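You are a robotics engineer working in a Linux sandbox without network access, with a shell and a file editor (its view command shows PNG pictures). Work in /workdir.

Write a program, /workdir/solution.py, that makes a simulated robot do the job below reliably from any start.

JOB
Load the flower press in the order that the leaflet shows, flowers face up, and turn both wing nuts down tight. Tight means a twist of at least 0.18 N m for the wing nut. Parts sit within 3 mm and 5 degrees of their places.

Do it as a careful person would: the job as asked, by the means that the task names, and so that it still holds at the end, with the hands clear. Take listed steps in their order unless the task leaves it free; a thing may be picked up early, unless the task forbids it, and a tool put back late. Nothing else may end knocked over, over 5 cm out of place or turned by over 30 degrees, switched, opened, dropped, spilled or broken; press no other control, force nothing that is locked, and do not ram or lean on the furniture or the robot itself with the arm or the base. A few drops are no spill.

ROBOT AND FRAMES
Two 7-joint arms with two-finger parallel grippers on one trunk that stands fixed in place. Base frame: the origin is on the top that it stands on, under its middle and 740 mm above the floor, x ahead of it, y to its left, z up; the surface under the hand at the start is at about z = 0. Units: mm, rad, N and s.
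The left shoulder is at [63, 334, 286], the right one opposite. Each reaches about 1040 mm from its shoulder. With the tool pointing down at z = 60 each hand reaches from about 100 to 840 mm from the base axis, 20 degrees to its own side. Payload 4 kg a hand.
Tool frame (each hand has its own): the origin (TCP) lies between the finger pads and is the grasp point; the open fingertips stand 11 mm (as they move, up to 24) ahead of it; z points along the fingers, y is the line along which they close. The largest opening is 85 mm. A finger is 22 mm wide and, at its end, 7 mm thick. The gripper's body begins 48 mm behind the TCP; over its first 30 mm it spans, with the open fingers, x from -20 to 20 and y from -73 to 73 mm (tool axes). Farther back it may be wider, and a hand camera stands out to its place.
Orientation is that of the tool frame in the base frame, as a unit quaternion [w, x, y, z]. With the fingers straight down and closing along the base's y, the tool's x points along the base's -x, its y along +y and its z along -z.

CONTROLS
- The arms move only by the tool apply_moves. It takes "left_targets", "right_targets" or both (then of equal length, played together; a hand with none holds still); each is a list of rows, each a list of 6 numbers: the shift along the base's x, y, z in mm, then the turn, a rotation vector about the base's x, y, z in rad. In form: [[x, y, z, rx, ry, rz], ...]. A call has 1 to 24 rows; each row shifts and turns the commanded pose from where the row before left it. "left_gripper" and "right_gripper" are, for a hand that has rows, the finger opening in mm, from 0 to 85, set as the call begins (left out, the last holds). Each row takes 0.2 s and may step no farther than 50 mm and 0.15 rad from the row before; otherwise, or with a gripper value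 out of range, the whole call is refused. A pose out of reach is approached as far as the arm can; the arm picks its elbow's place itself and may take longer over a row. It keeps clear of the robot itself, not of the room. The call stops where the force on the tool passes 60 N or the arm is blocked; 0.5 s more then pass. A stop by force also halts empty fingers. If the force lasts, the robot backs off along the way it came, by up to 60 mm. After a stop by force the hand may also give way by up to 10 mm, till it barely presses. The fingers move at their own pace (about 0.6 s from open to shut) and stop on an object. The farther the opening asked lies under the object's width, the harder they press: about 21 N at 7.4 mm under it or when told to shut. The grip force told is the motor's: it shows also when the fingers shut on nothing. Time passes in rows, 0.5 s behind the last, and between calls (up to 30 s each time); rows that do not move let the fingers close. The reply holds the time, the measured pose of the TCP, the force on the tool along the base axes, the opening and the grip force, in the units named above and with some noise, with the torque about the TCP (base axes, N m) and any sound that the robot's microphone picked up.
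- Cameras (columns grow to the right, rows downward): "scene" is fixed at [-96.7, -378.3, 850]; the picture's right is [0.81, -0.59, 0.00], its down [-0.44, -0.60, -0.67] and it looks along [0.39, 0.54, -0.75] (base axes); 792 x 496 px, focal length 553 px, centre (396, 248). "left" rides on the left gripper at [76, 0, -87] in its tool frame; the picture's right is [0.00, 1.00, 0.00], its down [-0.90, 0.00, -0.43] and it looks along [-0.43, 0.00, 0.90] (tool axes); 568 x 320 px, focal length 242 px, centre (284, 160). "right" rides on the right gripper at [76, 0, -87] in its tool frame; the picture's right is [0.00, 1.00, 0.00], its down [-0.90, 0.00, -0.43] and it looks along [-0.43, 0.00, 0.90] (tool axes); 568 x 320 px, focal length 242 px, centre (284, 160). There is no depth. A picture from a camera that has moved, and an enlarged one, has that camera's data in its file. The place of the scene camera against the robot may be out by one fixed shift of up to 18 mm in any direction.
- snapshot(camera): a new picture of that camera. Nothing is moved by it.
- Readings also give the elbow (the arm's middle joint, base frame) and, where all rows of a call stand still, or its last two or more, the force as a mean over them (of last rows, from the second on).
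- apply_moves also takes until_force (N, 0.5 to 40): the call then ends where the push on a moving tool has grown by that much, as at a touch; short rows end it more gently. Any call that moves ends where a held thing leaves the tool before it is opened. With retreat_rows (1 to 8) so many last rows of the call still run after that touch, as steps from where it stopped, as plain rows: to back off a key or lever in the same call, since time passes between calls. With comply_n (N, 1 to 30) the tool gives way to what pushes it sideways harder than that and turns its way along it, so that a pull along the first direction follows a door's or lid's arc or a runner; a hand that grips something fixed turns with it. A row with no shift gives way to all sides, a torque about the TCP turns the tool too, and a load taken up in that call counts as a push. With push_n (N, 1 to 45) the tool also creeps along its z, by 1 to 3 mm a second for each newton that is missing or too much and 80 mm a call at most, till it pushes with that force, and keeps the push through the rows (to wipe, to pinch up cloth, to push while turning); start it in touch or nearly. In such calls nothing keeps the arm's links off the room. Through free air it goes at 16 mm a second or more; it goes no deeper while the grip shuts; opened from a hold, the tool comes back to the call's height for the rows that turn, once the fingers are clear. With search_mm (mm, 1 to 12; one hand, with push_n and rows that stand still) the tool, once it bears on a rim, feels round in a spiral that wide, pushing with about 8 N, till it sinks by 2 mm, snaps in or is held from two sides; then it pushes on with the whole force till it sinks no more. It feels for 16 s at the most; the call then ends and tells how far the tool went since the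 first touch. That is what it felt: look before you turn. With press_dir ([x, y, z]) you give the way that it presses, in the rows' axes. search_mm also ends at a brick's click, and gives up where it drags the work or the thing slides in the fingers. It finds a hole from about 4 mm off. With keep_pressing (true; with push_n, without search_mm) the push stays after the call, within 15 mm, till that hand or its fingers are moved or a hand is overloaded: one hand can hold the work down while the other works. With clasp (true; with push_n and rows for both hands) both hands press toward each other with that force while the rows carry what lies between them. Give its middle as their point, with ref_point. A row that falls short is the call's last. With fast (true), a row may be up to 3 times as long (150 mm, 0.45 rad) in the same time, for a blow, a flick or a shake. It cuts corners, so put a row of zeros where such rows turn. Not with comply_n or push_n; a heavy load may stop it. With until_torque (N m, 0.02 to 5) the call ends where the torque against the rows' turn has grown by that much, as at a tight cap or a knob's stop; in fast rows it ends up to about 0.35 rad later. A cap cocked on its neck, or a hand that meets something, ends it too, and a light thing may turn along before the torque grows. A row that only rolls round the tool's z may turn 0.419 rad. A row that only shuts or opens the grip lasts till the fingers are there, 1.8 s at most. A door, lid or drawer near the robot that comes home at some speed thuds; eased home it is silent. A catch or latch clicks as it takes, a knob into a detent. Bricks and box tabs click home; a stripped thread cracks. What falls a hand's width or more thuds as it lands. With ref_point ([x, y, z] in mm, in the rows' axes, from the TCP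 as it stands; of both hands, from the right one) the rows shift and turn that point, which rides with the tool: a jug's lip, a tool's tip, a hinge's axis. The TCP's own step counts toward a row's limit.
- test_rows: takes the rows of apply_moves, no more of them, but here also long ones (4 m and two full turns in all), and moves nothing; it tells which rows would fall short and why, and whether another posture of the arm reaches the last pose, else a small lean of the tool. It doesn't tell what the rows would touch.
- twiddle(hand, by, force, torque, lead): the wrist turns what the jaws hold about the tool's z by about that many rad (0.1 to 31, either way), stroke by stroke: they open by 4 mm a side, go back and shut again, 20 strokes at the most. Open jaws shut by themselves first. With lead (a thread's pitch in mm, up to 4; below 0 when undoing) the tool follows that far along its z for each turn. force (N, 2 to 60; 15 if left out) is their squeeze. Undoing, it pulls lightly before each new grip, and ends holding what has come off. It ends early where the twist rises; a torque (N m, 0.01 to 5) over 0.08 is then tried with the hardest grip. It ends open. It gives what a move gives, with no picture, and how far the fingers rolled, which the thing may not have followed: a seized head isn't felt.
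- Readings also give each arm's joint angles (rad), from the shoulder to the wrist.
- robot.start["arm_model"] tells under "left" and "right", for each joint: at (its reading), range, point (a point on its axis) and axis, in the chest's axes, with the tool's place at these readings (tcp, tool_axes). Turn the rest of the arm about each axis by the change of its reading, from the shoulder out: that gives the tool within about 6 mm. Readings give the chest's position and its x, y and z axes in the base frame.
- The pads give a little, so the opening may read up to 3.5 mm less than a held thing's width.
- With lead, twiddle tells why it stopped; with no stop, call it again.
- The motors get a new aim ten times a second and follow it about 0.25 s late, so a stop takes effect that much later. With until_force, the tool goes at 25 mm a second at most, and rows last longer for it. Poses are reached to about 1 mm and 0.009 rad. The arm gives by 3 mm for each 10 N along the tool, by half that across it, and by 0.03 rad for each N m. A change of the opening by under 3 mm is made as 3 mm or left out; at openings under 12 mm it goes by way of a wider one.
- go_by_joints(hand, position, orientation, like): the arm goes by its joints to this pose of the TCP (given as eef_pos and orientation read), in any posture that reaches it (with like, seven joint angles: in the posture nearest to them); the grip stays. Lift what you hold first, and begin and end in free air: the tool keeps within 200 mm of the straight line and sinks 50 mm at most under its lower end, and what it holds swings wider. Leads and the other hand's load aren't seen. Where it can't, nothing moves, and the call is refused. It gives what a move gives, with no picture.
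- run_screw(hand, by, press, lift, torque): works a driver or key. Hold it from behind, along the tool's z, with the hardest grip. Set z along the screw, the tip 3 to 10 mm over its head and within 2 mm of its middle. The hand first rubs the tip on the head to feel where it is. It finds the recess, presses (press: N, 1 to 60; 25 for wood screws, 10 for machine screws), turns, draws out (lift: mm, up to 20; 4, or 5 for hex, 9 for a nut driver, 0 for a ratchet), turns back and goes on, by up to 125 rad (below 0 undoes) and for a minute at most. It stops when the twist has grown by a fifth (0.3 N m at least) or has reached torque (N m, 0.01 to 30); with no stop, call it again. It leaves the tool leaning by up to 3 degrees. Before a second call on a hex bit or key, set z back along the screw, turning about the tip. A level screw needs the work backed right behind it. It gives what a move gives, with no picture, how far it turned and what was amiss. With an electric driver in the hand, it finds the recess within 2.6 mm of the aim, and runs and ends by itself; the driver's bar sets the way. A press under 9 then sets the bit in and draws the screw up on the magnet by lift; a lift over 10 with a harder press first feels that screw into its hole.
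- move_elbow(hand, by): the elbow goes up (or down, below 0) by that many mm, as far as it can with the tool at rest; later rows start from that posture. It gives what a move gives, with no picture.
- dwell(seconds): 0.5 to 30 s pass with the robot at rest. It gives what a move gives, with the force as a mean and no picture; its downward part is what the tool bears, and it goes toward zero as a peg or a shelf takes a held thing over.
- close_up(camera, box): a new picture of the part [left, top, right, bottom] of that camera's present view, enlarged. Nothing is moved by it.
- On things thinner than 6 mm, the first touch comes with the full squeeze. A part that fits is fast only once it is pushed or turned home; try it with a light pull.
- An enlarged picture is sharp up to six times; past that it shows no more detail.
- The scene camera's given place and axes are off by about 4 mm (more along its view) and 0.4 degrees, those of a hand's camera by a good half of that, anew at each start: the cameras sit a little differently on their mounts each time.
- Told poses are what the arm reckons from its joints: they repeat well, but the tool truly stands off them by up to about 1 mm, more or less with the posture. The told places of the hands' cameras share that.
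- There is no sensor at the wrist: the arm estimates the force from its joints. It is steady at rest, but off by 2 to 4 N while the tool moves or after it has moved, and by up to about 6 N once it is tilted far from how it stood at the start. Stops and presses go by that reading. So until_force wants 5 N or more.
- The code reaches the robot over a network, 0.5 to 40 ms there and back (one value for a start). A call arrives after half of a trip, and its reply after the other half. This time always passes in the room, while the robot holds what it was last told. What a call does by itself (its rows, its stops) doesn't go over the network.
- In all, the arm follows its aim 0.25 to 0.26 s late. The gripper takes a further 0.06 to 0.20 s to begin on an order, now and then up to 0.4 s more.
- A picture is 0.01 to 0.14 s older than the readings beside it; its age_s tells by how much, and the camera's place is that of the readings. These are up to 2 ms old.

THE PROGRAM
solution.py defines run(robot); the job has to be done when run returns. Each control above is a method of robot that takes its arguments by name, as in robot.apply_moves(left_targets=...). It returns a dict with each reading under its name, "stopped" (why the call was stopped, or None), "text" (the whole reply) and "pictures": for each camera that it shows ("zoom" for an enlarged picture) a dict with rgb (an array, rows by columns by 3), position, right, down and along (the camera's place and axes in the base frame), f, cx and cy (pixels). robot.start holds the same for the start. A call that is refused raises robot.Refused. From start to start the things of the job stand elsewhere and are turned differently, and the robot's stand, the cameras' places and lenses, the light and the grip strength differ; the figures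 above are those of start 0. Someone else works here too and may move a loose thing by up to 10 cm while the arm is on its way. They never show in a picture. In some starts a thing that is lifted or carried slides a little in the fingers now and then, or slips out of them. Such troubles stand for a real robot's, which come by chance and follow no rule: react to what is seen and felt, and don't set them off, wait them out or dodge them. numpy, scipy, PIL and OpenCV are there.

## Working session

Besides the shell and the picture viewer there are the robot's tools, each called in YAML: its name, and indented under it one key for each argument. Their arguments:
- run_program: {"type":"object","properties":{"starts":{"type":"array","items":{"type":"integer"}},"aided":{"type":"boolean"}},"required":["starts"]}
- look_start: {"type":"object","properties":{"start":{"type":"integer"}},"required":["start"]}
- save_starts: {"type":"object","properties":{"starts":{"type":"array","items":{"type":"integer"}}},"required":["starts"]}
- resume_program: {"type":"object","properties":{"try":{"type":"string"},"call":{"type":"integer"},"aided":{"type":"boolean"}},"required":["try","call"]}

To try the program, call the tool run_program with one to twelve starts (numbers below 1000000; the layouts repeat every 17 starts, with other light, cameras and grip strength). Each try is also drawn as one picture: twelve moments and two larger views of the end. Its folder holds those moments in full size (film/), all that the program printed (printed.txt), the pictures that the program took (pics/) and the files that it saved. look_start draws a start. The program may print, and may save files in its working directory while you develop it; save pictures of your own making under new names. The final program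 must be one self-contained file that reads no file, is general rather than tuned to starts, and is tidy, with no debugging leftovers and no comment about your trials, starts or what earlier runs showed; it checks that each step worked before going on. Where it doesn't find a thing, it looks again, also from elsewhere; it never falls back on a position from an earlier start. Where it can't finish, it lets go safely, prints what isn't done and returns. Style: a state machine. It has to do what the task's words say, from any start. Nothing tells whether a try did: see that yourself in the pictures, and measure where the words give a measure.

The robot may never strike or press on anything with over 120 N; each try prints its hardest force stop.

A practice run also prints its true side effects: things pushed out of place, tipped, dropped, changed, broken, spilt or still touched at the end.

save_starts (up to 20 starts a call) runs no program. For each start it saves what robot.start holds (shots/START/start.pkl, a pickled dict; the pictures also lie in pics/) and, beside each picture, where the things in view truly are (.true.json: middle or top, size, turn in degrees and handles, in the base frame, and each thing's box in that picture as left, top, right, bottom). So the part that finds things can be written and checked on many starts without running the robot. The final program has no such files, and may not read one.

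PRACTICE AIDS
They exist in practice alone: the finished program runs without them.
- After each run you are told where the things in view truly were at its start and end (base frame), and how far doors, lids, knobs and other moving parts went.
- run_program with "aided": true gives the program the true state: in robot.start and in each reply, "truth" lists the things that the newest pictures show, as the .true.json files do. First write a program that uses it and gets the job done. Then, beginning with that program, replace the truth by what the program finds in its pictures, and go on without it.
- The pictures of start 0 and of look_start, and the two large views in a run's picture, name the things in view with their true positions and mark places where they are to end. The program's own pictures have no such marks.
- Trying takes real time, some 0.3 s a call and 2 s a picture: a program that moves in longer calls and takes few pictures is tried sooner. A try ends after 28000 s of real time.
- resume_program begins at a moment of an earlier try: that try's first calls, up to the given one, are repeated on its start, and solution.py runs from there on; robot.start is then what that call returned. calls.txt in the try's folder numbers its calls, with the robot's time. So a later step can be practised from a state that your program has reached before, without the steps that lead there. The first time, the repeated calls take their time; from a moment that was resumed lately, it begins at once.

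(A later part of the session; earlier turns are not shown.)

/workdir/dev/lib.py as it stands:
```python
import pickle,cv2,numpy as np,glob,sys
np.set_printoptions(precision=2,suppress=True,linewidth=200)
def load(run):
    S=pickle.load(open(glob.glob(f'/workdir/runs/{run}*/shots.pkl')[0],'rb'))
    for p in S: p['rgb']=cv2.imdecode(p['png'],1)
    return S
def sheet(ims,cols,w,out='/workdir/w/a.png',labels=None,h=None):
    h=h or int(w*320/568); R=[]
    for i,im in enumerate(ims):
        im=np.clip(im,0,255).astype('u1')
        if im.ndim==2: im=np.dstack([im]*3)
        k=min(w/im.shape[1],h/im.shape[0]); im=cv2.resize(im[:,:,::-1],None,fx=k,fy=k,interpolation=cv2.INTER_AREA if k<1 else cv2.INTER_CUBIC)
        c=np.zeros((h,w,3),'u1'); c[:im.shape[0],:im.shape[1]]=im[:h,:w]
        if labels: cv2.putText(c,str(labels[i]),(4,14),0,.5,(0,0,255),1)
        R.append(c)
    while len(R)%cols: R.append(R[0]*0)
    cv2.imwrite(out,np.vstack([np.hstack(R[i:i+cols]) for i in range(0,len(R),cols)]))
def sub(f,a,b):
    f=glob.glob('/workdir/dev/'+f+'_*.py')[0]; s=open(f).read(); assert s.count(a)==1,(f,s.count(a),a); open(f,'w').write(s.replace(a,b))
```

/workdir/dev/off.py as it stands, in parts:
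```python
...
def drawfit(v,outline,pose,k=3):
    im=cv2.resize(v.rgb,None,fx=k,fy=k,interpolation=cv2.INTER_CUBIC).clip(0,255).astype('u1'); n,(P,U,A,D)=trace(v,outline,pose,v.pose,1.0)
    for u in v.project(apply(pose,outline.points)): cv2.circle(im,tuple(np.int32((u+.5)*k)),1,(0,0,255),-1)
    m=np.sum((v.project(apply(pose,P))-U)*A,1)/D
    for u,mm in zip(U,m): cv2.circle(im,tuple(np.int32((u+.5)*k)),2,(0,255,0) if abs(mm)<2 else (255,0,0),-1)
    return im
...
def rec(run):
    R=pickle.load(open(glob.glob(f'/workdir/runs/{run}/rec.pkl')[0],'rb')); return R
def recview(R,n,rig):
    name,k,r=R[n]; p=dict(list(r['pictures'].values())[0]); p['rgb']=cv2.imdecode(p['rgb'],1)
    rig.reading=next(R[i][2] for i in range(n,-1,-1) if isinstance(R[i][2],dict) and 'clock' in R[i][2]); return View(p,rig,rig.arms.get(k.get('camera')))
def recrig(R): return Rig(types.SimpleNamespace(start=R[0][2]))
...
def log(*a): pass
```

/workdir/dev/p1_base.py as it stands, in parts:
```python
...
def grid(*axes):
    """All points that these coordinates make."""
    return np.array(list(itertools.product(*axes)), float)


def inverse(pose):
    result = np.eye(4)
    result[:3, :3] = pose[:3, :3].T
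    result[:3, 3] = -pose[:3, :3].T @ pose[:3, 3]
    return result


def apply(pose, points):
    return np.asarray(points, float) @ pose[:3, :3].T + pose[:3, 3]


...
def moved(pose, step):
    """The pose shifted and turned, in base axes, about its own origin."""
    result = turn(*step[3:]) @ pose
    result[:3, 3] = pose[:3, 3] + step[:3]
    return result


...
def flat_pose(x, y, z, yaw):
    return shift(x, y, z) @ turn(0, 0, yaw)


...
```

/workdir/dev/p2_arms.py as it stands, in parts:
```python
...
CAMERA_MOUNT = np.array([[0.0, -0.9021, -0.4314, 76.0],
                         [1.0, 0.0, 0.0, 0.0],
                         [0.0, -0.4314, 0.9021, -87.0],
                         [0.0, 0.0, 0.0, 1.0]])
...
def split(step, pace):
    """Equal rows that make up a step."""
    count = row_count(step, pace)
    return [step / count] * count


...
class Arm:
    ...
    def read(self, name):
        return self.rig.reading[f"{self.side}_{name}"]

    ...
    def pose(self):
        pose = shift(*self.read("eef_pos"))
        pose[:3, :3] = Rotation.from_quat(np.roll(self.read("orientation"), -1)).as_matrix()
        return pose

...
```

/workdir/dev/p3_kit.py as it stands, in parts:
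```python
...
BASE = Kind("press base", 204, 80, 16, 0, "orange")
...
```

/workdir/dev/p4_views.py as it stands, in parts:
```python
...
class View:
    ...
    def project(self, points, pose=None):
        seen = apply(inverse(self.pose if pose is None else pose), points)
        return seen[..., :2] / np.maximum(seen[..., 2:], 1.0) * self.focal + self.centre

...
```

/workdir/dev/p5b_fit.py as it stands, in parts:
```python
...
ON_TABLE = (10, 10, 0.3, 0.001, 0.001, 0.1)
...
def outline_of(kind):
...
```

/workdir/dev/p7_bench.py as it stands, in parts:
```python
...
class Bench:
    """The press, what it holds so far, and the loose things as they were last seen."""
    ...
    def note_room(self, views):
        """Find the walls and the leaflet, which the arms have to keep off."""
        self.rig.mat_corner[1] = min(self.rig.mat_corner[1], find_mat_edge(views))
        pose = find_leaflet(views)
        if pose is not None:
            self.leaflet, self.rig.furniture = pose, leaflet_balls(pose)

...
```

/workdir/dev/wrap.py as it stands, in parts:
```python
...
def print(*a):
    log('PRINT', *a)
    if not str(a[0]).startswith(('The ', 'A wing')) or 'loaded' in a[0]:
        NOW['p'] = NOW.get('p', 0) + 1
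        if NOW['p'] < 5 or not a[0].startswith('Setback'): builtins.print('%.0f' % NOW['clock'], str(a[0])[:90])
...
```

run_program:
  starts: [11,0,14,15,4,3]

```text
start 11: the program ran to its end; ended at 530 s after 517 calls; force stops 0; side effects: none; picture: runs/018_start11/film.png
truly, at the start (base frame, mm): press base middle [299.0, -19.0, 30.0], turned -65.0 degrees; vent card middle [406.0, -274.0, 14.0], turned -76.0 degrees; violet blotter middle [215.0, 222.0, 14.0], turned -63.0 degrees; felt pad middle [373.0, 301.0, 14.0], turned -63.0 degrees; daisy blotter middle [320.0, -296.0, 14.0], turned -76.0 degrees; vent card middle [294.0, 261.0, 14.0], turned -63.0 degrees; top board middle [491.0, -253.0, 29.0], turned -76.0 degrees; wing nut middle [174.0, 127.0, 11.0], turned 102.0 degrees; wing nut middle [156.0, -65.0, 11.0], turned -50.0 degrees; flower press leaflet middle [615.0, 58.0, 133.0], turned -79.0 degrees; slatted rest middle [406.0, -274.0, 6.0], turned -76.0 degrees; slatted rest middle [294.0, 261.0, 6.0], turned -63.0 degrees
truly, at the end (base frame, mm): press base middle [302.0, -23.0, 30.0], turned -66.0 degrees; vent card middle [301.0, -23.0, 18.0], turned -66.0 degrees; violet blotter middle [215.0, 222.0, 14.0], turned -63.0 degrees; felt pad middle [373.0, 301.0, 14.0], turned -63.0 degrees; daisy blotter middle [320.0, -296.0, 14.0], turned -76.0 degrees; vent card middle [302.0, -24.0, 22.0], turned -66.0 degrees; top board middle [491.0, -253.0, 29.0], turned -76.0 degrees; wing nut middle [174.0, 127.0, 11.0], turned 102.0 degrees; wing nut middle [156.0, -65.0, 11.0], turned -50.0 degrees; teal letter middle [136.0, 586.0, 42.0], turned -83.0 degrees; wooden bird middle [295.0, 659.0, 22.0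], turned -67.0 degrees; pink letter middle [200.0, 680.0, 42.0], turned -73.0 degrees; purple letter middle [109.0, 673.0, 42.0], turned -76.0 degrees
132 Setback: the vent card does not lie in its place
170 Setback: the vent card does not lie in its place
204 Setback: the vent card does not lie in its place
241 Setback: the vent card does not lie in its place
527 Giving up: 'survey' keeps failing.
530 Not done: the vent card is not in the press; the violet blotter is not in the press; the f

start 0: the program ran to its end; ended at 780 s after 665 calls; force stops 0; side effects: none; picture: runs/018_start0/film.png
truly, at the start (base frame, mm): press base middle [193.0, 173.0, 30.0], turned 134.0 degrees; vent card middle [383.0, -128.0, 14.0], turned -67.0 degrees; violet blotter middle [176.0, 389.0, 14.0], turned -58.0 degrees; felt pad middle [324.0, 484.0, 14.0], turned -58.0 degrees; daisy blotter middle [302.0, -163.0, 14.0], turned -67.0 degrees; vent card middle [250.0, 437.0, 14.0], turned -58.0 degrees; top board middle [477.0, -197.0, 26.0], turned -87.0 degrees; wing nut middle [128.0, 93.0, 11.0], turned -70.0 degrees; wing nut middle [249.0, 1.0, 11.0], turned -29.0 degrees; slatted rest middle [383.0, -128.0, 6.0], turned -67.0 degrees; flower press leaflet middle [607.0, 185.0, 133.0], turned -82.0 degrees; slatted rest middle [250.0, 437.0, 6.0], turned -58.0 degrees
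truly, at the end (base frame, mm): press base middle [190.0, 170.0, 30.0], turned 137.0 degrees; vent card middle [190.0, 169.0, 18.0], turned -43.0 degrees; violet blotter middle [190.0, 171.0, 22.0], turned -44.0 degrees; felt pad middle [191.0, 170.0, 26.0], turned -43.0 degrees; daisy blotter middle [300.0, -156.0, 14.0], turned -67.0 degrees; vent card middle [250.0, 437.0, 14.0], turned -58.0 degrees; top board middle [566.0, -183.0, 17.0], turned -100.0 degrees; wing nut middle [128.0, 93.0, 11.0], turned -70.0 degrees; wing nut middle [249.0, 1.0, 11.0], turned -29.0 degrees
147 Setback: the right hand was stopped: stopped in row 4 (right hand): the held thing left th
179 Setback: the fingers did not close on the violet blotter as they should
208 Setback: the fingers did not close on the violet blotter as they should
247 Setback: the fingers did not close on the violet blotter as they should
780 Giving up: 'examine' keeps failing.
780 Not done: the daisy blotter is not in the press; the vent card is not in the press; the to

start 14: the program ran to its end; ended at 777 s after 655 calls; force stops 0; side effects: none; picture: runs/018_start14/film.png
truly, at the start (base frame, mm): press base middle [341.0, 146.0, 30.0], turned -79.0 degrees; vent card middle [308.0, -157.0, 14.0], turned -72.0 degrees; violet blotter middle [195.0, 423.0, 14.0], turned -72.0 degrees; felt pad middle [362.0, 477.0, 14.0], turned -72.0 degrees; daisy blotter middle [224.0, -184.0, 14.0], turned -72.0 degrees; vent card middle [278.0, 450.0, 14.0], turned -72.0 degrees; top board middle [379.0, -155.0, 29.0], turned 107.0 degrees; wing nut middle [173.0, 74.0, 11.0], turned 40.0 degrees; wing nut middle [238.0, 32.0, 11.0], turned -95.0 degrees; flower press leaflet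 middle [615.0, 199.0, 133.0], turned -79.0 degrees; slatted rest middle [308.0, -157.0, 6.0], turned -72.0 degrees; slatted rest middle [278.0, 450.0, 6.0], turned -72.0 degrees
truly, at the end (base frame, mm): press base middle [342.0, 146.0, 30.0], turned -79.0 degrees; vent card middle [305.0, -157.0, 14.0], turned -71.0 degrees; violet blotter middle [344.0, 146.0, 22.0], turned -79.0 degrees; felt pad middle [342.0, 147.0, 26.0], turned -79.0 degrees; daisy blotter middle [343.0, 147.0, 30.0], turned -78.0 degrees; vent card middle [342.0, 145.0, 18.0], turned -78.0 degrees; top board middle [385.0, -153.0, 29.0], turned 106.0 degrees; wing nut middle [173.0, 74.0, 11.0], turned 40.0 degrees; wing nut middle [238.0, 32.0, 11.0], turned -95.0 degrees
206 Setback: the press is not where it was
254 Setback: the press is not where it was
335 Setback: a finger meets something beside the vent card
352 Setback: a finger meets something beside the vent card
777 Giving up: 'examine' keeps failing.
777 Not done: the vent card is not in the press; the top board is not in the press; a wing nut

start 15: the program ran to its end; ended at 707 s after 565 calls; force stops 0; side effects: none; picture: runs/018_start15/film.png
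truly, at the start (base frame, mm): press base middle [124.0, 59.0, 30.0], turned -41.0 degrees; vent card middle [372.0, -157.0, 14.0], turned -101.0 degrees; violet blotter middle [214.0, 379.0, 14.0], turned -57.0 degrees; felt pad middle [362.0, 474.0, 14.0], turned -57.0 degrees; daisy blotter middle [286.0, -142.0, 14.0], turned -100.0 degrees; vent card middle [288.0, 426.0, 14.0], turned -57.0 degrees; top board middle [449.0, -168.0, 29.0], turned 67.0 degrees; wing nut middle [204.0, 125.0, 11.0], turned 107.0 degrees; wing nut middle [264.0, 60.0, 11.0], turned -39.0 degrees; slatted rest middle [373.0, -158.0, 6.0], turned -100.0 degrees; flower press leaflet middle [615.0, 200.0, 133.0], turned -79.0 degrees; slatted rest middle [288.0, 426.0, 6.0], turned -57.0 degrees
truly, at the end (base frame, mm): press base middle [124.0, 59.0, 30.0], turned -41.0 degrees; vent card middle [362.0, -175.0, 14.0], turned -102.0 degrees; violet blotter middle [214.0, 379.0, 14.0], turned -57.0 degrees; felt pad middle [362.0, 474.0, 14.0], turned -57.0 degrees; daisy blotter middle [286.0, -142.0, 14.0], turned -100.0 degrees; vent card middle [288.0, 426.0, 14.0], turned -57.0 degrees; top board middle [449.0, -168.0, 29.0], turned 67.0 degrees; wing nut middle [204.0, 125.0, 11.0], turned 107.0 degrees; wing nut middle [264.0, 60.0, 11.0], turned -39.0 degrees
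129 Setback: the press is not where it was
185 Setback: the press is not where it was
232 Setback: the press is not where it was
272 Setback: the press is not where it was
698 Giving up: 'bring_layer' keeps failing.
706 Not done: the vent card is not in the press; the violet blotter is not in the press; the f

start 4: the program ran to its end; ended at 914 s after 770 calls; force stops 0; side effects: none; picture: runs/018_start4/film.png
truly, at the start (base frame, mm): press base middle [377.0, -30.0, 30.0], turned -79.0 degrees; vent card middle [423.0, -334.0, 14.0], turned -60.0 degrees; violet blotter middle [178.0, 197.0, 14.0], turned -60.0 degrees; felt pad middle [331.0, 284.0, 14.0], turned -60.0 degrees; daisy blotter middle [347.0, -378.0, 14.0], turned -60.0 degrees; vent card middle [254.0, 240.0, 14.0], turned -60.0 degrees; top board middle [475.0, -272.0, 29.0], turned 134.0 degrees; wing nut middle [230.0, -144.0, 11.0], turned 113.0 degrees; wing nut middle [296.0, -221.0, 11.0], turned 47.0 degrees; flower press leaflet middle [650.0, 23.0, 133.0], turned -79.0 degrees; slatted rest middle [423.0, -334.0, 6.0], turned -60.0 degrees; slatted rest middle [254.0, 240.0, 6.0], turned -60.0 degrees
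truly, at the end (base frame, mm): press base middle [384.0, -30.0, 30.0], turned -79.0 degrees; vent card middle [385.0, -30.0, 18.0], turned -79.0 degrees; violet blotter middle [385.0, -30.0, 22.0], turned -79.0 degrees; felt pad middle [385.0, -31.0, 26.0], turned 102.0 degrees; daisy blotter middle [507.0, -56.0, 2.0], turned -95.0 degrees; vent card middle [254.0, 240.0, 14.0], turned -60.0 degrees; top board middle [475.0, -272.0, 29.0], turned 134.0 degrees; wing nut middle [230.0, -144.0, 11.0], turned 113.0 degrees; wing nut middle [296.0, -221.0, 11.0], turned 47.0 degrees; pink letter middle [235.0, 645.0, 42.0], turned -73.0 degrees; teal letter middle [172.0, 551.0, 42.0], turned -83.0 degrees; wooden bird middle [331.0, 623.0, 22.0], turned -67.0 degrees; purple letter middle [145.0, 638.0, 42.0], turned -76.0 degrees
164 Setback: the right hand was stopped: stopped in row 3 (right hand): the held thing left th
189 Setback: the right hand falls short by 10 mm
218 Setback: the fingers did not close on the felt pad as they should
249 Setback: the right hand falls short by 20 mm
914 Giving up: 'examine' keeps failing.
914 Not done: the daisy blotter is not in the press; the vent card is not in the press; the to

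start 3: the program ran to its end; ended at 794 s after 669 calls; force stops 0; side effects: none; picture: runs/018_start3/film.png
truly, at the start (base frame, mm): press base middle [328.0, 64.0, 30.0], turned -85.0 degrees; vent card middle [445.0, -205.0, 14.0], turned -93.0 degrees; violet blotter middle [220.0, 375.0, 14.0], turned -85.0 degrees; felt pad middle [396.0, 390.0, 14.0], turned -85.0 degrees; daisy blotter middle [357.0, -200.0, 14.0], turned -93.0 degrees; vent card middle [308.0, 382.0, 14.0], turned -85.0 degrees; top board middle [536.0, -301.0, 26.0], turned 58.0 degrees; wing nut middle [143.0, 146.0, 11.0], turned 176.0 degrees; wing nut middle [125.0, -65.0, 11.0], turned -105.0 degrees; flower press leaflet middle [615.0, 129.0, 133.0], turned -79.0 degrees; slatted rest middle [445.0, -205.0, 6.0], turned -93.0 degrees; slatted rest middle [308.0, 382.0, 6.0], turned -85.0 degrees
truly, at the end (base frame, mm): press base middle [329.0, 64.0, 30.0], turned -84.0 degrees; vent card middle [328.0, 63.0, 18.0], turned 95.0 degrees; felt pad middle [328.0, 63.0, 26.0], turned 96.0 degrees; daisy blotter middle [352.0, -193.0, 14.0], turned -94.0 degrees; vent card middle [308.0, 382.0, 14.0], turned -85.0 degrees; top board middle [536.0, -301.0, 26.0], turned 58.0 degrees; wing nut middle [143.0, 146.0, 11.0], turned 176.0 degrees; wing nut middle [125.0, -65.0, 11.0], turned -105.0 degrees; teal letter middle [137.0, 657.0, 42.0], turned -83.0 degrees; wooden bird middle [296.0, 729.0, 22.0], turned -67.0 degrees
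251 Setback: the press is not where it was
302 Setback: the press is not where it was
349 Setback: the press is not where it was
397 Setback: the press is not where it was
794 Giving up: 'examine' keeps failing.
794 Not done: the daisy blotter is not in the press; the vent card is not in the press; the to
```

```bash
cd /workdir; f(){ grep -v -e STATE -e ' hold ' runs/018_start$1/log.txt | sed -n "$2" | cut -c1-${3:-150}; echo; }; f 11 '10,22p'; f 15 '2,16p'; f 3 '22,45p'
```

```text
 100  126 over [-0.18 -0.79 63.72  0.38 -0.08 -0.16]
 101  127 in -0.38 [-0.09  0.46 49.62 -0.28  0.07 -0.16] [-0.7, 0.9, 1.1]
 103  129 seat -0.35 -3.75 [-1.9, 0.1, 1.6]
 106  132 inspect 0.90 True [ 0.11 -0.16  2.63  0.05 -0.12  0.01]
 106  132 PRINT Setback: the vent card does not lie in its place
 111  135 survey [299.66 -19.03  -0.12] ('vent', [296.0, 263.0], 1.0, True) ('felt', [375.0, 301.0], 1.0, True) ('wing', [159.0, -62.0], 1.0, True) ('
 111  135 choose vent card [296.06 262.85  10.  ] True 0.49 right 0 3.14 0 68
 119  146 measure vent card 0.89 0.10 [294.25 261.12  13.  ] [116.26   0.37] moved [-0.1   0.02  3.  ]
 119  146 pick 0.46 0 3.14 0 68
 122  149 measure vent card 0.81 0.07 [294.24 261.28  13.  ] [116.27   0.22] moved [-0.01  0.16 -0.01]
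 125  152 down 0.07 1.10
 133  160 press 0.75 0.11 [299.32 -18.87   0.13] 114.83
 139  164 over [ 0.1   0.09 64.21 -0.05  0.11 -0.12]

  34   50 calibrate left 4 0.95 0.09 [123.82  58.49   0.03] [ 0.41  1.05  3.54  1.59  4.64 -0.41]
  58   85 calibrate right 4 0.95 0.07 [123.53  58.72  -0.02] [-0.3   2.08 -2.21 -2.88  2.21 -0.26]
  58   85 choose vent card [ 375.53 -156.12   10.  ] True 1.46 right 24 3.14 0.20 68
  76  107 measure vent card 0.86 0.15 [ 371.49 -156.8    12.73] [78.52  0.55] moved [-0.44 -0.26  2.73]
  76  107 pick 1.44 24 3.14 0 68
  79  110 measure vent card 0.87 0.13 [ 371.72 -156.71   12.78] [78.54  0.25] moved [0.23 0.09 0.06]
  81  112 down -0.50 0.72
  95  129 press 0.63 0.51 [123.58  57.07  -1.47] 138.93
  95  129 PRINT Setback: the press is not where it was
 114  153 survey [127.2   56.74   0.  ] ('vent', [288.0, 425.0], 1.0, True) ('viol', [214.0, 378.0], 1.0, np.True_) ('felt', [362.0, 473.0], 1.0, True
 114  153 choose vent card [ 372.41 -156.39   10.  ] True 1.28 right 24 3.14 0 68
 122  162 measure vent card 0.89 0.19 [ 370.21 -157.92   13.38] [78.53  0.62] moved [-0.08 -1.01  3.38]
 122  162 pick 1.25 24 3.14 0 68
 125  164 measure vent card 0.87 0.20 [ 370.12 -157.84   13.27] [78.52  0.36] moved [-0.09  0.08 -0.11]
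 127  167 down -0.39 0.51

 144  172 in 0.60 [-0.75 -0.45 50.57 -0.4   0.51  0.21] [1.8, 2.3, 1.3]
 146  174 seat -0.57 -3.17 [2.3, 2.9, 1.5]
 149  176 inspect 0.95 True [ 0.22 -0.48  1.19 -0.   -0.    0.  ]
 149  176 PRINT The violet blotter is in the press.
 149  176 choose felt pad [397.78 389.7   10.  ] True 0.41 left 0 0 0 68
 161  190 measure felt pad 0.91 0.09 [395.12 389.66  13.4 ] [95.07  0.16] moved [-0.48  0.59  3.4 ]
 161  190 pick 0.72 0 0 0 68
 164  192 measure felt pad 0.88 0.06 [395.37 389.54  13.12] [95.09  0.76] moved [ 0.26 -0.13 -0.29]
 166  194 down -0.04 0.74
 178  209 press 0.98 0.10 [328.02  63.3    0.62] 95.53
 185  214 over [-0.17 -0.03 63.86 -0.26  0.26  0.4 ]
 186  215 in -0.54 [ 0.01  0.48 49.46 -0.15  0.14  0.4 ] [0.1, 0.8, 0.0]
 188  217 seat 0.49 -3.27 [0.9, -0.4, 1.0]
 191  220 inspect 0.89 True [-1.03  0.31  1.64 -0.01  0.01  0.01]
 191  220 PRINT The felt pad is in the press.
 191  220 choose daisy blotter [ 358.5  -201.62   10.  ] True 0.51 right 0 3.14 0.20 68
 201  232 measure daisy blotter 0.91 0.12 [ 356.78 -199.7    12.93] [86.56  0.35] moved [-1.67 -0.67  2.93]
 201  232 pick 0.54 0 3.14 0.20 68
 204  234 measure daisy blotter 0.90 0.09 [ 356.8  -199.78   13.04] [86.49  0.22] moved [ 0.02 -0.09  0.11]
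 206  236 down 0.24 0.67
 218  251 press 0.98 0.53 [329.25  63.41   1.16] 95.69
 218  251 PRINT Setback: the press is not where it was
 233  272 survey [328.02  63.3    0.62] ('vent', [309.0, 382.0], 1.0, True) ('dais', [358.0, -200.0], 1.0, np.True_) ('top ', [537.0, -297.0], 1.0, np
 233  272 choose daisy blotter [ 358.39 -200.03   10.  ] True 0.51 right 0 3.14 0 68
```

```bash
cd /workdir && cat >> dev/off.py <<'E'
def snaps(R,a,b): return [n for n in range(a,b+1) if R[n][0] in('snapshot','close_up')]
def logmounts(run,rig):
    import re
    for l in open(f'/workdir/runs/{run}/log.txt'):
        if ' calibrate ' in l and 'STATE' not in l:
            d=np.array(re.findall(r'\[([^\]]*)\]',l)[1].split(),float)/[1,1,1,1e3,1e3,1e3]; rig.arms[l.split()[3]].mount=moved(CAMERA_MOUNT,d)
def opened(run):
    R=rec(run); rig=recrig(R); logmounts(run,rig); Bench(rig).note_room([recview([('s',{'camera':c},dict(R[0][2],pictures={c:R[0][2]['pictures'][c]}))],0,rig) for c in('scene','left','right')]); return R,rig
E
grep -n "press 0" runs/018_start14/log.txt | head -4; cat > /tmp/v.py <<'E'
exec(open('/workdir/dev/off.py').read())
ims=[]
for run,a,b,p in (('018_start15',86,95,(123.53,58.72,0,np.radians(138.9))),('018_start3',209,218,(328,63.3,0,np.radians(95.5)))):
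    R,rig=opened(run)
    for n in snaps(R,a,b)[-2:]:
        v=recview(R,n,rig); ims.append(drawfit(v,outline_of(BASE),flat_pose(*p),2))
sheet(ims,2,780)
E
python3 /tmp/v.py
```

```text
68: 146  171 press 0.99 0.16 [341.97 146.17  -0.14] 101.23
91: 185  206 press 0.97 0.41 [342.55 145.58   1.14] 101.17
109: 221  254 press 0.98 0.45 [342.57 145.9    1.56] 101.10
127: 260  303 press 0.83 0.37 [342.71 145.88   1.06] 101.38
```

View /workdir/w/a.png

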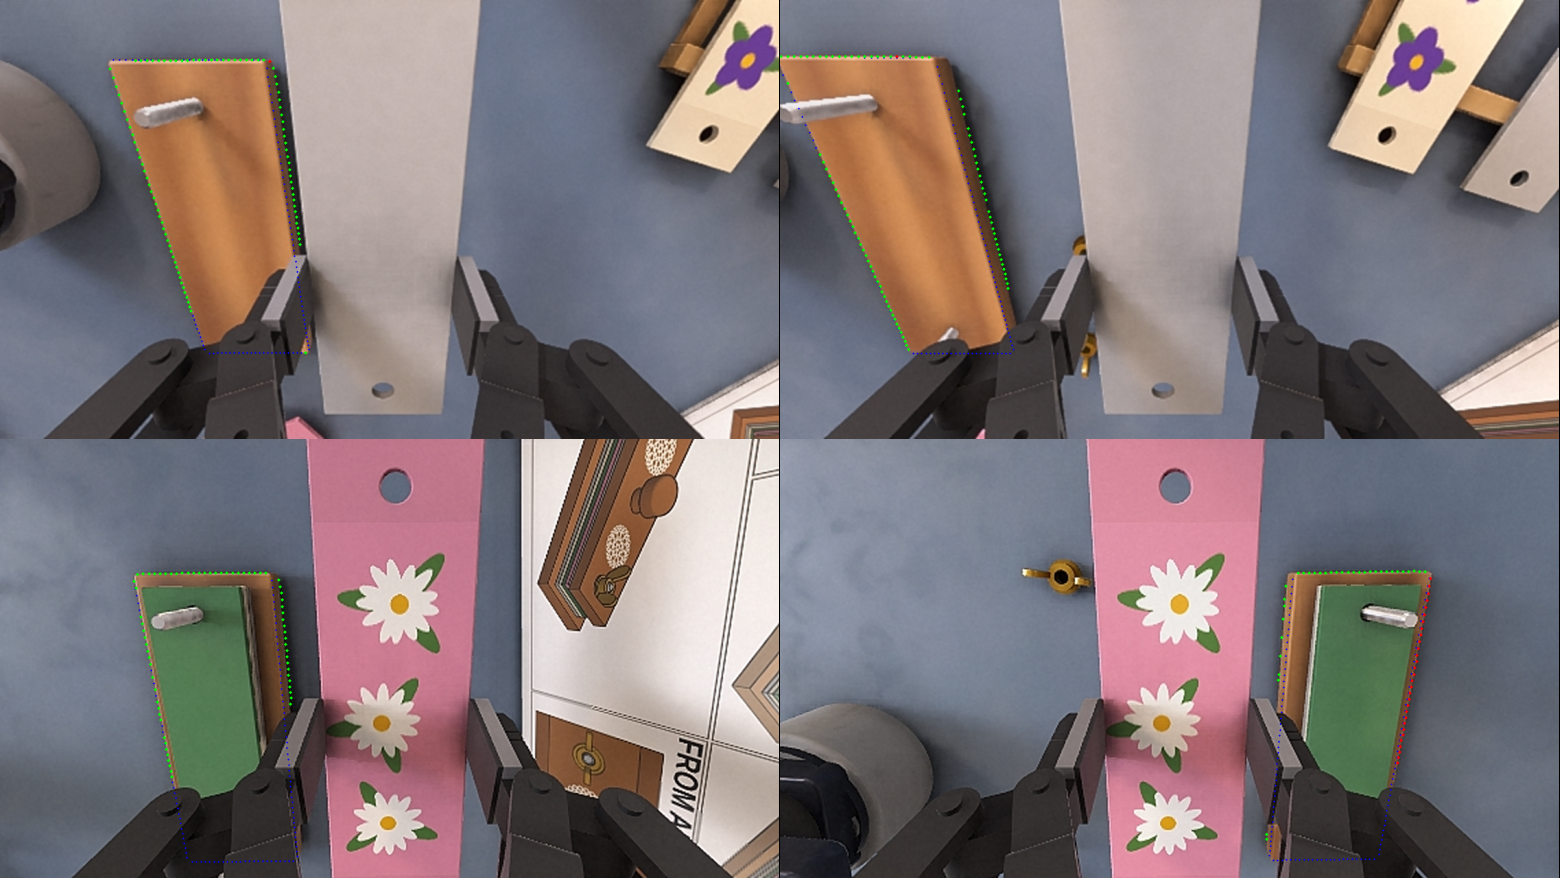

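```bash
cd /workdir && f(){ grep -v -e STATE -e ' hold ' -e survey runs/018_start$1/log.txt | awk -v a=$2 -v b=$3 '$2>=a && $2<=b' | cut -c1-${4:-130}; echo; }; grep inspect runs/018_start11/log.txt | grep -v STATE| head -3; f 0 120 300; f 14 315 372
```

```text
 106  132 inspect 0.90 True [ 0.11 -0.16  2.63  0.05 -0.12  0.01]
 145  170 inspect 0.94 True [ 0.55 -0.07  5.52 -0.01  0.   -0.  ]
 182  204 inspect 0.93 True [ 0.52 -0.13  5.51 -0.01  0.01  0.01]
  97  120 inspect 0.93 True [-0.29  0.22  1.14 -0.    0.01 -0.01]
  97  120 PRINT The vent card is in the press.
  97  120 choose violet blotter [177.3  388.53  10.  ] True 1.74 right 0 0 0.50 68
 108  133 measure violet blotter 0.92 0.27 [174.89 390.23  14.05] [122.34   0.92] moved [-1.93  0.66  4.05]
 108  133 pick 1.54 -12 0 0.50 68
 111  136 measure violet blotter 0.86 0.16 [175.01 390.12  13.99] [122.26   0.59] moved [ 0.12 -0.11 -0.06]
 114  140 down 1.71 1.82
 121  147 STOP apply_moves stopped in row 4 (right hand): the held thing left the tool; the commanded pose is now the measured one
 121  147 PRINT Setback: the right hand was stopped: stopped in row 4 (right hand): the held thing left the tool; the commanded po
 130  158 choose violet blotter [202.11 256.25  10.  ] True 2.67 right 0 3.14 0 68
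 140  173 measure violet blotter 0.86 0.09 [200.54 253.81  10.15] [133.54  19.34] moved [-1.79 -0.71  0.15]
 140  173 pick 1.85 0 3.14 0 68
 143  175 measure violet blotter 0.83 0.08 [200.8  254.05   9.74] [133.53  20.17] moved [ 0.25  0.24 -0.41]
 145  178 down 0.71 1.09
 146  179 PRINT Setback: the fingers did not close on the violet blotter as they should
 154  188 choose violet blotter [202.36 255.17  10.  ] True 4.62 right -12 3.14 0 68
 162  200 measure violet blotter 0.86 0.09 [198.02 251.67  11.  ] [133.58  19.94] moved [-1.71 -3.95  1.  ]
 162  200 pick 3.11 -12 3.14 0 63
 165  203 measure violet blotter 0.76 0.07 [198.56 251.73  10.98] [133.55  21.64] moved [ 0.54  0.06 -0.02]
 168  206 down 0.20 0.94
 169  208 PRINT Setback: the fingers did not close on the violet blotter as they should
 177  217 choose violet blotter [196.52 253.41  10.  ] True 5.80 right 12 3.14 0 68
 185  229 measure violet blotter 0.88 0.17 [194.13 247.08  12.91] [133.73  24.88] moved [-1.59 -1.45  2.91]
 185  229 pick 5.00 12 0 0.35 59
 193  241 measure violet blotter 0.85 0.15 [193.37 247.64  12.22] [133.65  23.6 ] moved [-0.77  0.56 -0.69]
 198  245 down -0.31 0.80
 199  247 PRINT Setback: the fingers did not close on the violet blotter as they should
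 209  259 choose violet blotter [176.17 227.23  10.  ] True 4.53 right 0 3.14 0 68
 217  271 measure violet blotter 0.84 0.09 [172.91 229.63  21.11] [136.57  18.18] moved [-1.38 -2.76 11.11]
 217  271 pick 3.30 0 3.14 0 68
 220  274 measure violet blotter 0.82 0.09 [172.87 229.52  20.39] [136.55  16.55] moved [-0.05 -0.11 -0.72]
 222  276 down -0.32 0.86
 229  284 press 0.87 0.11 [190.51 170.65   0.09] 136.22
 236  290 over [-0.29  0.22 63.4  -0.38  0.03 -0.63]
 237  291 in -0.21 [-0.13 -0.01 49.8  -0.44  0.18  0.08] [1.0, -0.3, -0.5]
 239  293 seat 0.35 -3.18 [1.2, -0.1, -0.7]
 242  296 inspect 0.96 True [-0.2   0.76  1.82  0.01 -0.01 -0.  ]
 242  296 PRINT The violet blotter is in the press.
 242  296 choose felt pad [325.12 487.05  10.  ] True 2.63 left 0 0 0.35 68

 284  328 measure vent card 0.89 0.11 [ 308.   -157.01   13.77] [107.9    0.56] moved [ 0.06 -0.2   3.77]
 284  328 pick 2.11 0 3.14 0.20 59
 287  330 measure vent card 0.87 0.09 [ 308.01 -156.96   13.54] [107.93   0.52] moved [ 0.01  0.05 -0.23]
 292  335 STOP apply_moves stopped in row 5 (right hand): the force on the tool changed by as much as was asked; the commanded pos
 292  335 down 5.78 5.79
 292  335 PRINT Setback: a finger meets something beside the vent card
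 298  339 choose vent card [ 306.57 -156.36   10.  ] True 3.21 right 12 3.14 0.20 59
 305  346 measure vent card 0.90 0.12 [ 308.2  -157.59   13.45] [107.89   1.06] moved [ 0.26 -1.08  3.45]
 305  346 pick 3.53 12 3.14 0.20 59
 308  348 measure vent card 0.80 0.11 [ 308.39 -157.51   13.36] [107.87   0.26] moved [ 0.19  0.08 -0.09]
 312  352 STOP apply_moves stopped in row 5 (right hand): the force on the tool changed by as much as was asked; the commanded pos
 312  352 down 5.88 5.89
 312  352 PRINT Setback: a finger meets something beside the vent card
 318  356 choose vent card [ 307.05 -156.66   10.  ] True 4.56 left 0 3.14 0 59
 329  372 measure vent card 0.91 0.07 [ 307.39 -157.77   12.28] [107.95   1.  ] moved [ 0.22 -1.12  2.28]
 329  372 pick 3.94 0 3.14 0 59
```

```bash
cd /workdir && for s in 0 4 3 14; do echo "== $s"; grep -e PRINT runs/018_start$s/log.txt | cut -c6-125 | awk '{t=$1; $1="";$2=""; if($0!=p) printf "\n%s%s", t,$0; else printf " +"; p=$0}'; echo; done
```

```text
== 0

120  The vent card is in the press.
147  Setback: the right hand was stopped: stopped in row 4 (right hand): the held thing left the tool; the command
179  Setback: the fingers did not close on the violet blotter as they should + +
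296  The violet blotter is in the press.
347  The felt pad is in the press.
380  Setback: the press is not where it was + + + + + + + + + + +
780  Giving up: 'examine' keeps failing.
780  Not done: the daisy blotter is not in the press; the vent card is not in the press; the top board is not in t
== 4

109  The vent card is in the press.
141  The violet blotter is in the press.
164  Setback: the right hand was stopped: stopped in row 3 (right hand): the held thing left the tool; the command
189  Setback: the right hand falls short by 10 mm
218  Setback: the fingers did not close on the felt pad as they should
249  Setback: the right hand falls short by 20 mm
274  Setback: the right hand falls short by 19 mm
303  Setback: the right hand falls short by 24 mm
327  Setback: the right hand falls short by 21 mm
360  Setback: the fingers did not close on the felt pad as they should
426  The felt pad is in the press.
466  Setback: the press is not where it was + + + + + + +
829  Setback: the right hand was stopped: stopped in row 7 (right hand): the held thing left the tool; the command
851  Setback: the right hand was stopped: stopped in row 6 (right hand): the held thing left the tool; the command
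871  Setback: the fingers did not close on the daisy blotter as they should +
914  Giving up: 'examine' keeps failing.
914  Not done: the daisy blotter is not in the press; the vent card is not in the press; the top board is not in t
== 3

146  The vent card is in the press.
176  The violet blotter is in the press.
220  The felt pad is in the press.
251  Setback: the press is not where it was + + + + + + + + + + +
794  Giving up: 'examine' keeps failing.
794  Not done: the daisy blotter is not in the press; the vent card is not in the press; the top board is not in t
== 14

115  The vent card is in the press.
146  The violet blotter is in the press.
181  The felt pad is in the press.
206  Setback: the press is not where it was +
314  The daisy blotter is in the press.
335  Setback: a finger meets something beside the vent card +
384  Setback: the press is not where it was + + + + + + + +
777  Giving up: 'examine' keeps failing.
777  Not done: the vent card is not in the press; the top board is not in the press; a wing nut is not tight; a wi
```

```bash
cd /workdir && f(){ grep -v -e STATE -e ' hold ' -e survey runs/018_start$1/log.txt | awk -v a=$2 -v b=$3 '$2>=a && $2<=b' | cut -c1-${4:-120}; echo; }; f 4 164 250; f 4 851 890; cat > /tmp/v.py <<'E'
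exec(open('/workdir/dev/off.py').read())
ims=[];L=[]
for run,ns in (('018_start0',((141,143),(147,162))),('018_start4',((135,152),(745,765))),('018_start11',((104,106),)),('018_start14',((285,287),))):
    R,rig=opened(run)
    for a,b in ns:
        n=snaps(R,a,b)[-1]; v=recview(R,n,rig); ims.append(v.rgb); L.append(f'{run} {n}')
sheet(ims,3,520,labels=L)
R=rec('018_start0'); print([(n,R[n][2]['right_opening']) for n in (146,169,199,223)])
E
python3 /tmp/v.py
```

```text
 145  164 STOP apply_moves stopped in row 3 (right hand): the held thing left the tool; the commanded pose is now the me
 145  164 PRINT Setback: the right hand was stopped: stopped in row 3 (right hand): the held thing left the tool; the co
 154  174 choose felt pad [330.55 -34.83  10.  ] True 2.50 right 0 3.14 0 68
 161  181 measure felt pad 0.94 0.10 [333.71 -34.75  15.29] [101.31  33.42] moved [ 0.46 -2.19  5.29]
 161  181 pick 2.10 0 3.14 0.35 68
 168  189 PRINT Setback: the right hand falls short by 10 mm
 178  197 choose felt pad [331.88 -32.18  10.  ] True 3.84 left 0 3.14 0 68
 187  211 measure felt pad 0.93 0.10 [333.57 -35.5   14.89] [100.87  33.38] moved [ 0.1  -0.93  4.89]
 187  211 pick 2.46 0 3.14 0 68
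 190  214 measure felt pad 0.89 0.06 [333.39 -35.41  14.63] [101.05  33.46] moved [-0.18  0.08 -0.27]
 193  217 STOP apply_moves stopped in row 5 (left hand): the force on the tool changed by as much as was asked; the comm
 193  217 down 0.93 1.80
 194  218 PRINT Setback: the fingers did not close on the felt pad as they should
 203  228 choose felt pad [332.39 -33.32  10.  ] True 4.94 right -12 3.14 0 68
 213  242 measure felt pad 0.89 0.10 [334.73 -34.55  16.28] [101.29  34.1 ] moved [ 0.78 -2.79  6.28]
 213  242 pick 4.38 -12 3.14 0.35 63
 220  249 PRINT Setback: the right hand falls short by 20 mm

 716  851 STOP apply_moves stopped in row 6 (right hand): the held thing left the tool; the commanded pose is now the me
 716  851 PRINT Setback: the right hand was stopped: stopped in row 6 (right hand): the held thing left the tool; the co
 723  857 choose daisy blotter [494.86 -42.55  10.  ] True 1.00 right 0 3.14 0 68
 730  864 measure daisy blotter 0.90 0.09 [502.48 -55.79   0.9 ] [85.21  0.76] moved [-0.76  3.   -9.1 ]
 730  864 pick 1.23 -12 3.14 0 68
 733  866 measure daisy blotter 0.90 0.06 [502.28 -55.7    0.91] [85.32  0.52] moved [-0.2   0.09  0.01]
 736  870 down -0.23 1.01
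 737  871 PRINT Setback: the fingers did not close on the daisy blotter as they should
 744  878 choose daisy blotter [501.79 -41.86  10.  ] True 2.36 left 0 0 0 68

[(146, 0.0), (169, 0.0), (199, 0.0), (223, 54.1)]
```

View /workdir/w/a.png

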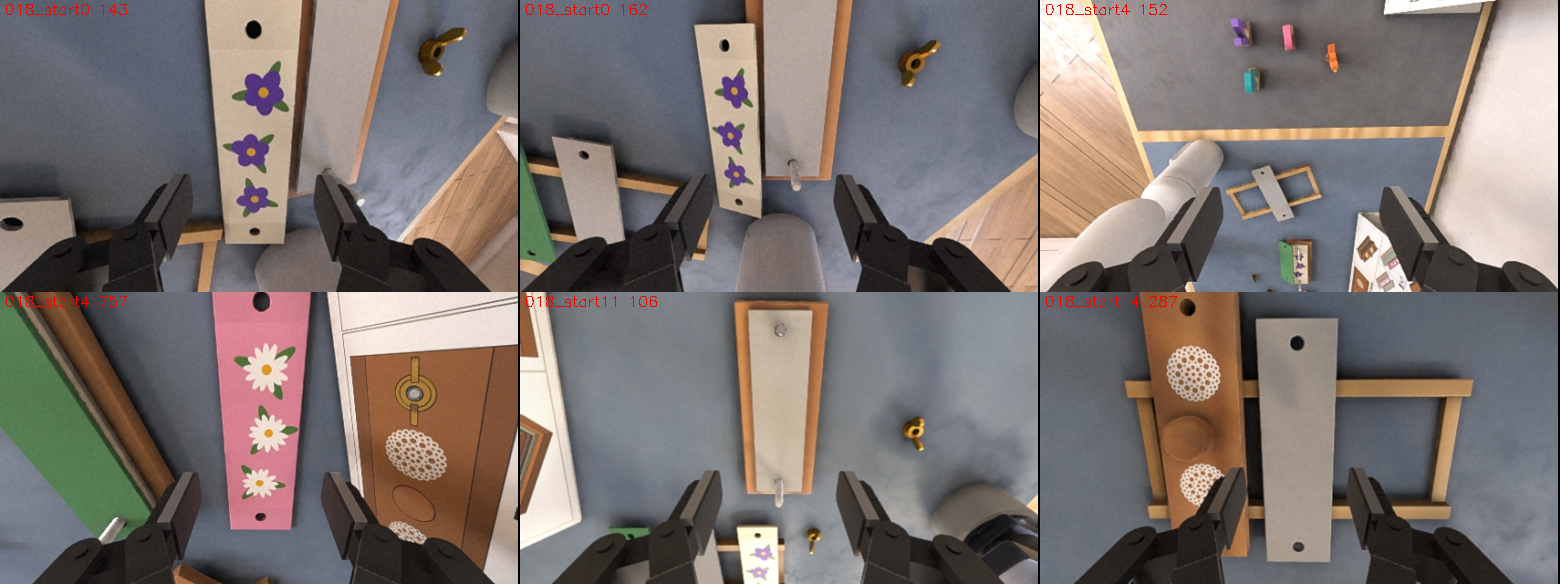

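```bash
cd /workdir
cat > /tmp/v.py <<'E'
exec(open('/workdir/dev/off.py').read())
R,rig=opened('018_start14'); ims=[]
for n in snaps(R,280,287)[-3:-1]:
    v=recview(R,n,rig); 
    P=flat_pose(308,-157,0,np.radians(-72))
    u=v.project(apply(P,grid((-75,75),(-135,-70),(0,12)))); a=np.int32(u.min(0)).clip(0); b=np.int32(u.max(0))
    ims.append(v.rgb[a[1]:b[1],a[0]:b[0]]); print(apply(inverse(P),v.pose[:3,3]))
sheet(ims,2,400,h=560)
E
python3 /tmp/v.py; python3 -c "
import json,glob
for t in json.load(open('/workdir/shots/14/pics/000_scene.true.json'))['things']:
    if 'rest' in t['name']: print(t)"
```

```text
[ 54.32  44.36 230.52]
[ 55.23 -45.7  230.05]
{'name': 'slatted rest', 'centre': [308.0, -157.0, 6.0], 'size': [112.0, 250.0, 12.0], 'yaw': -72.0, 'tilt': 0, 'foot_top_z': [0.0, 12.0], 'box': [454, 247, 560, 366]}
{'name': 'slatted rest', 'centre': [278.0, 450.0, 6.0], 'size': [112.0, 250.0, 12.0], 'yaw': -72.0, 'tilt': 0, 'foot_top_z': [0.0, 12.0], 'box': [298, 56, 398, 158]}
```

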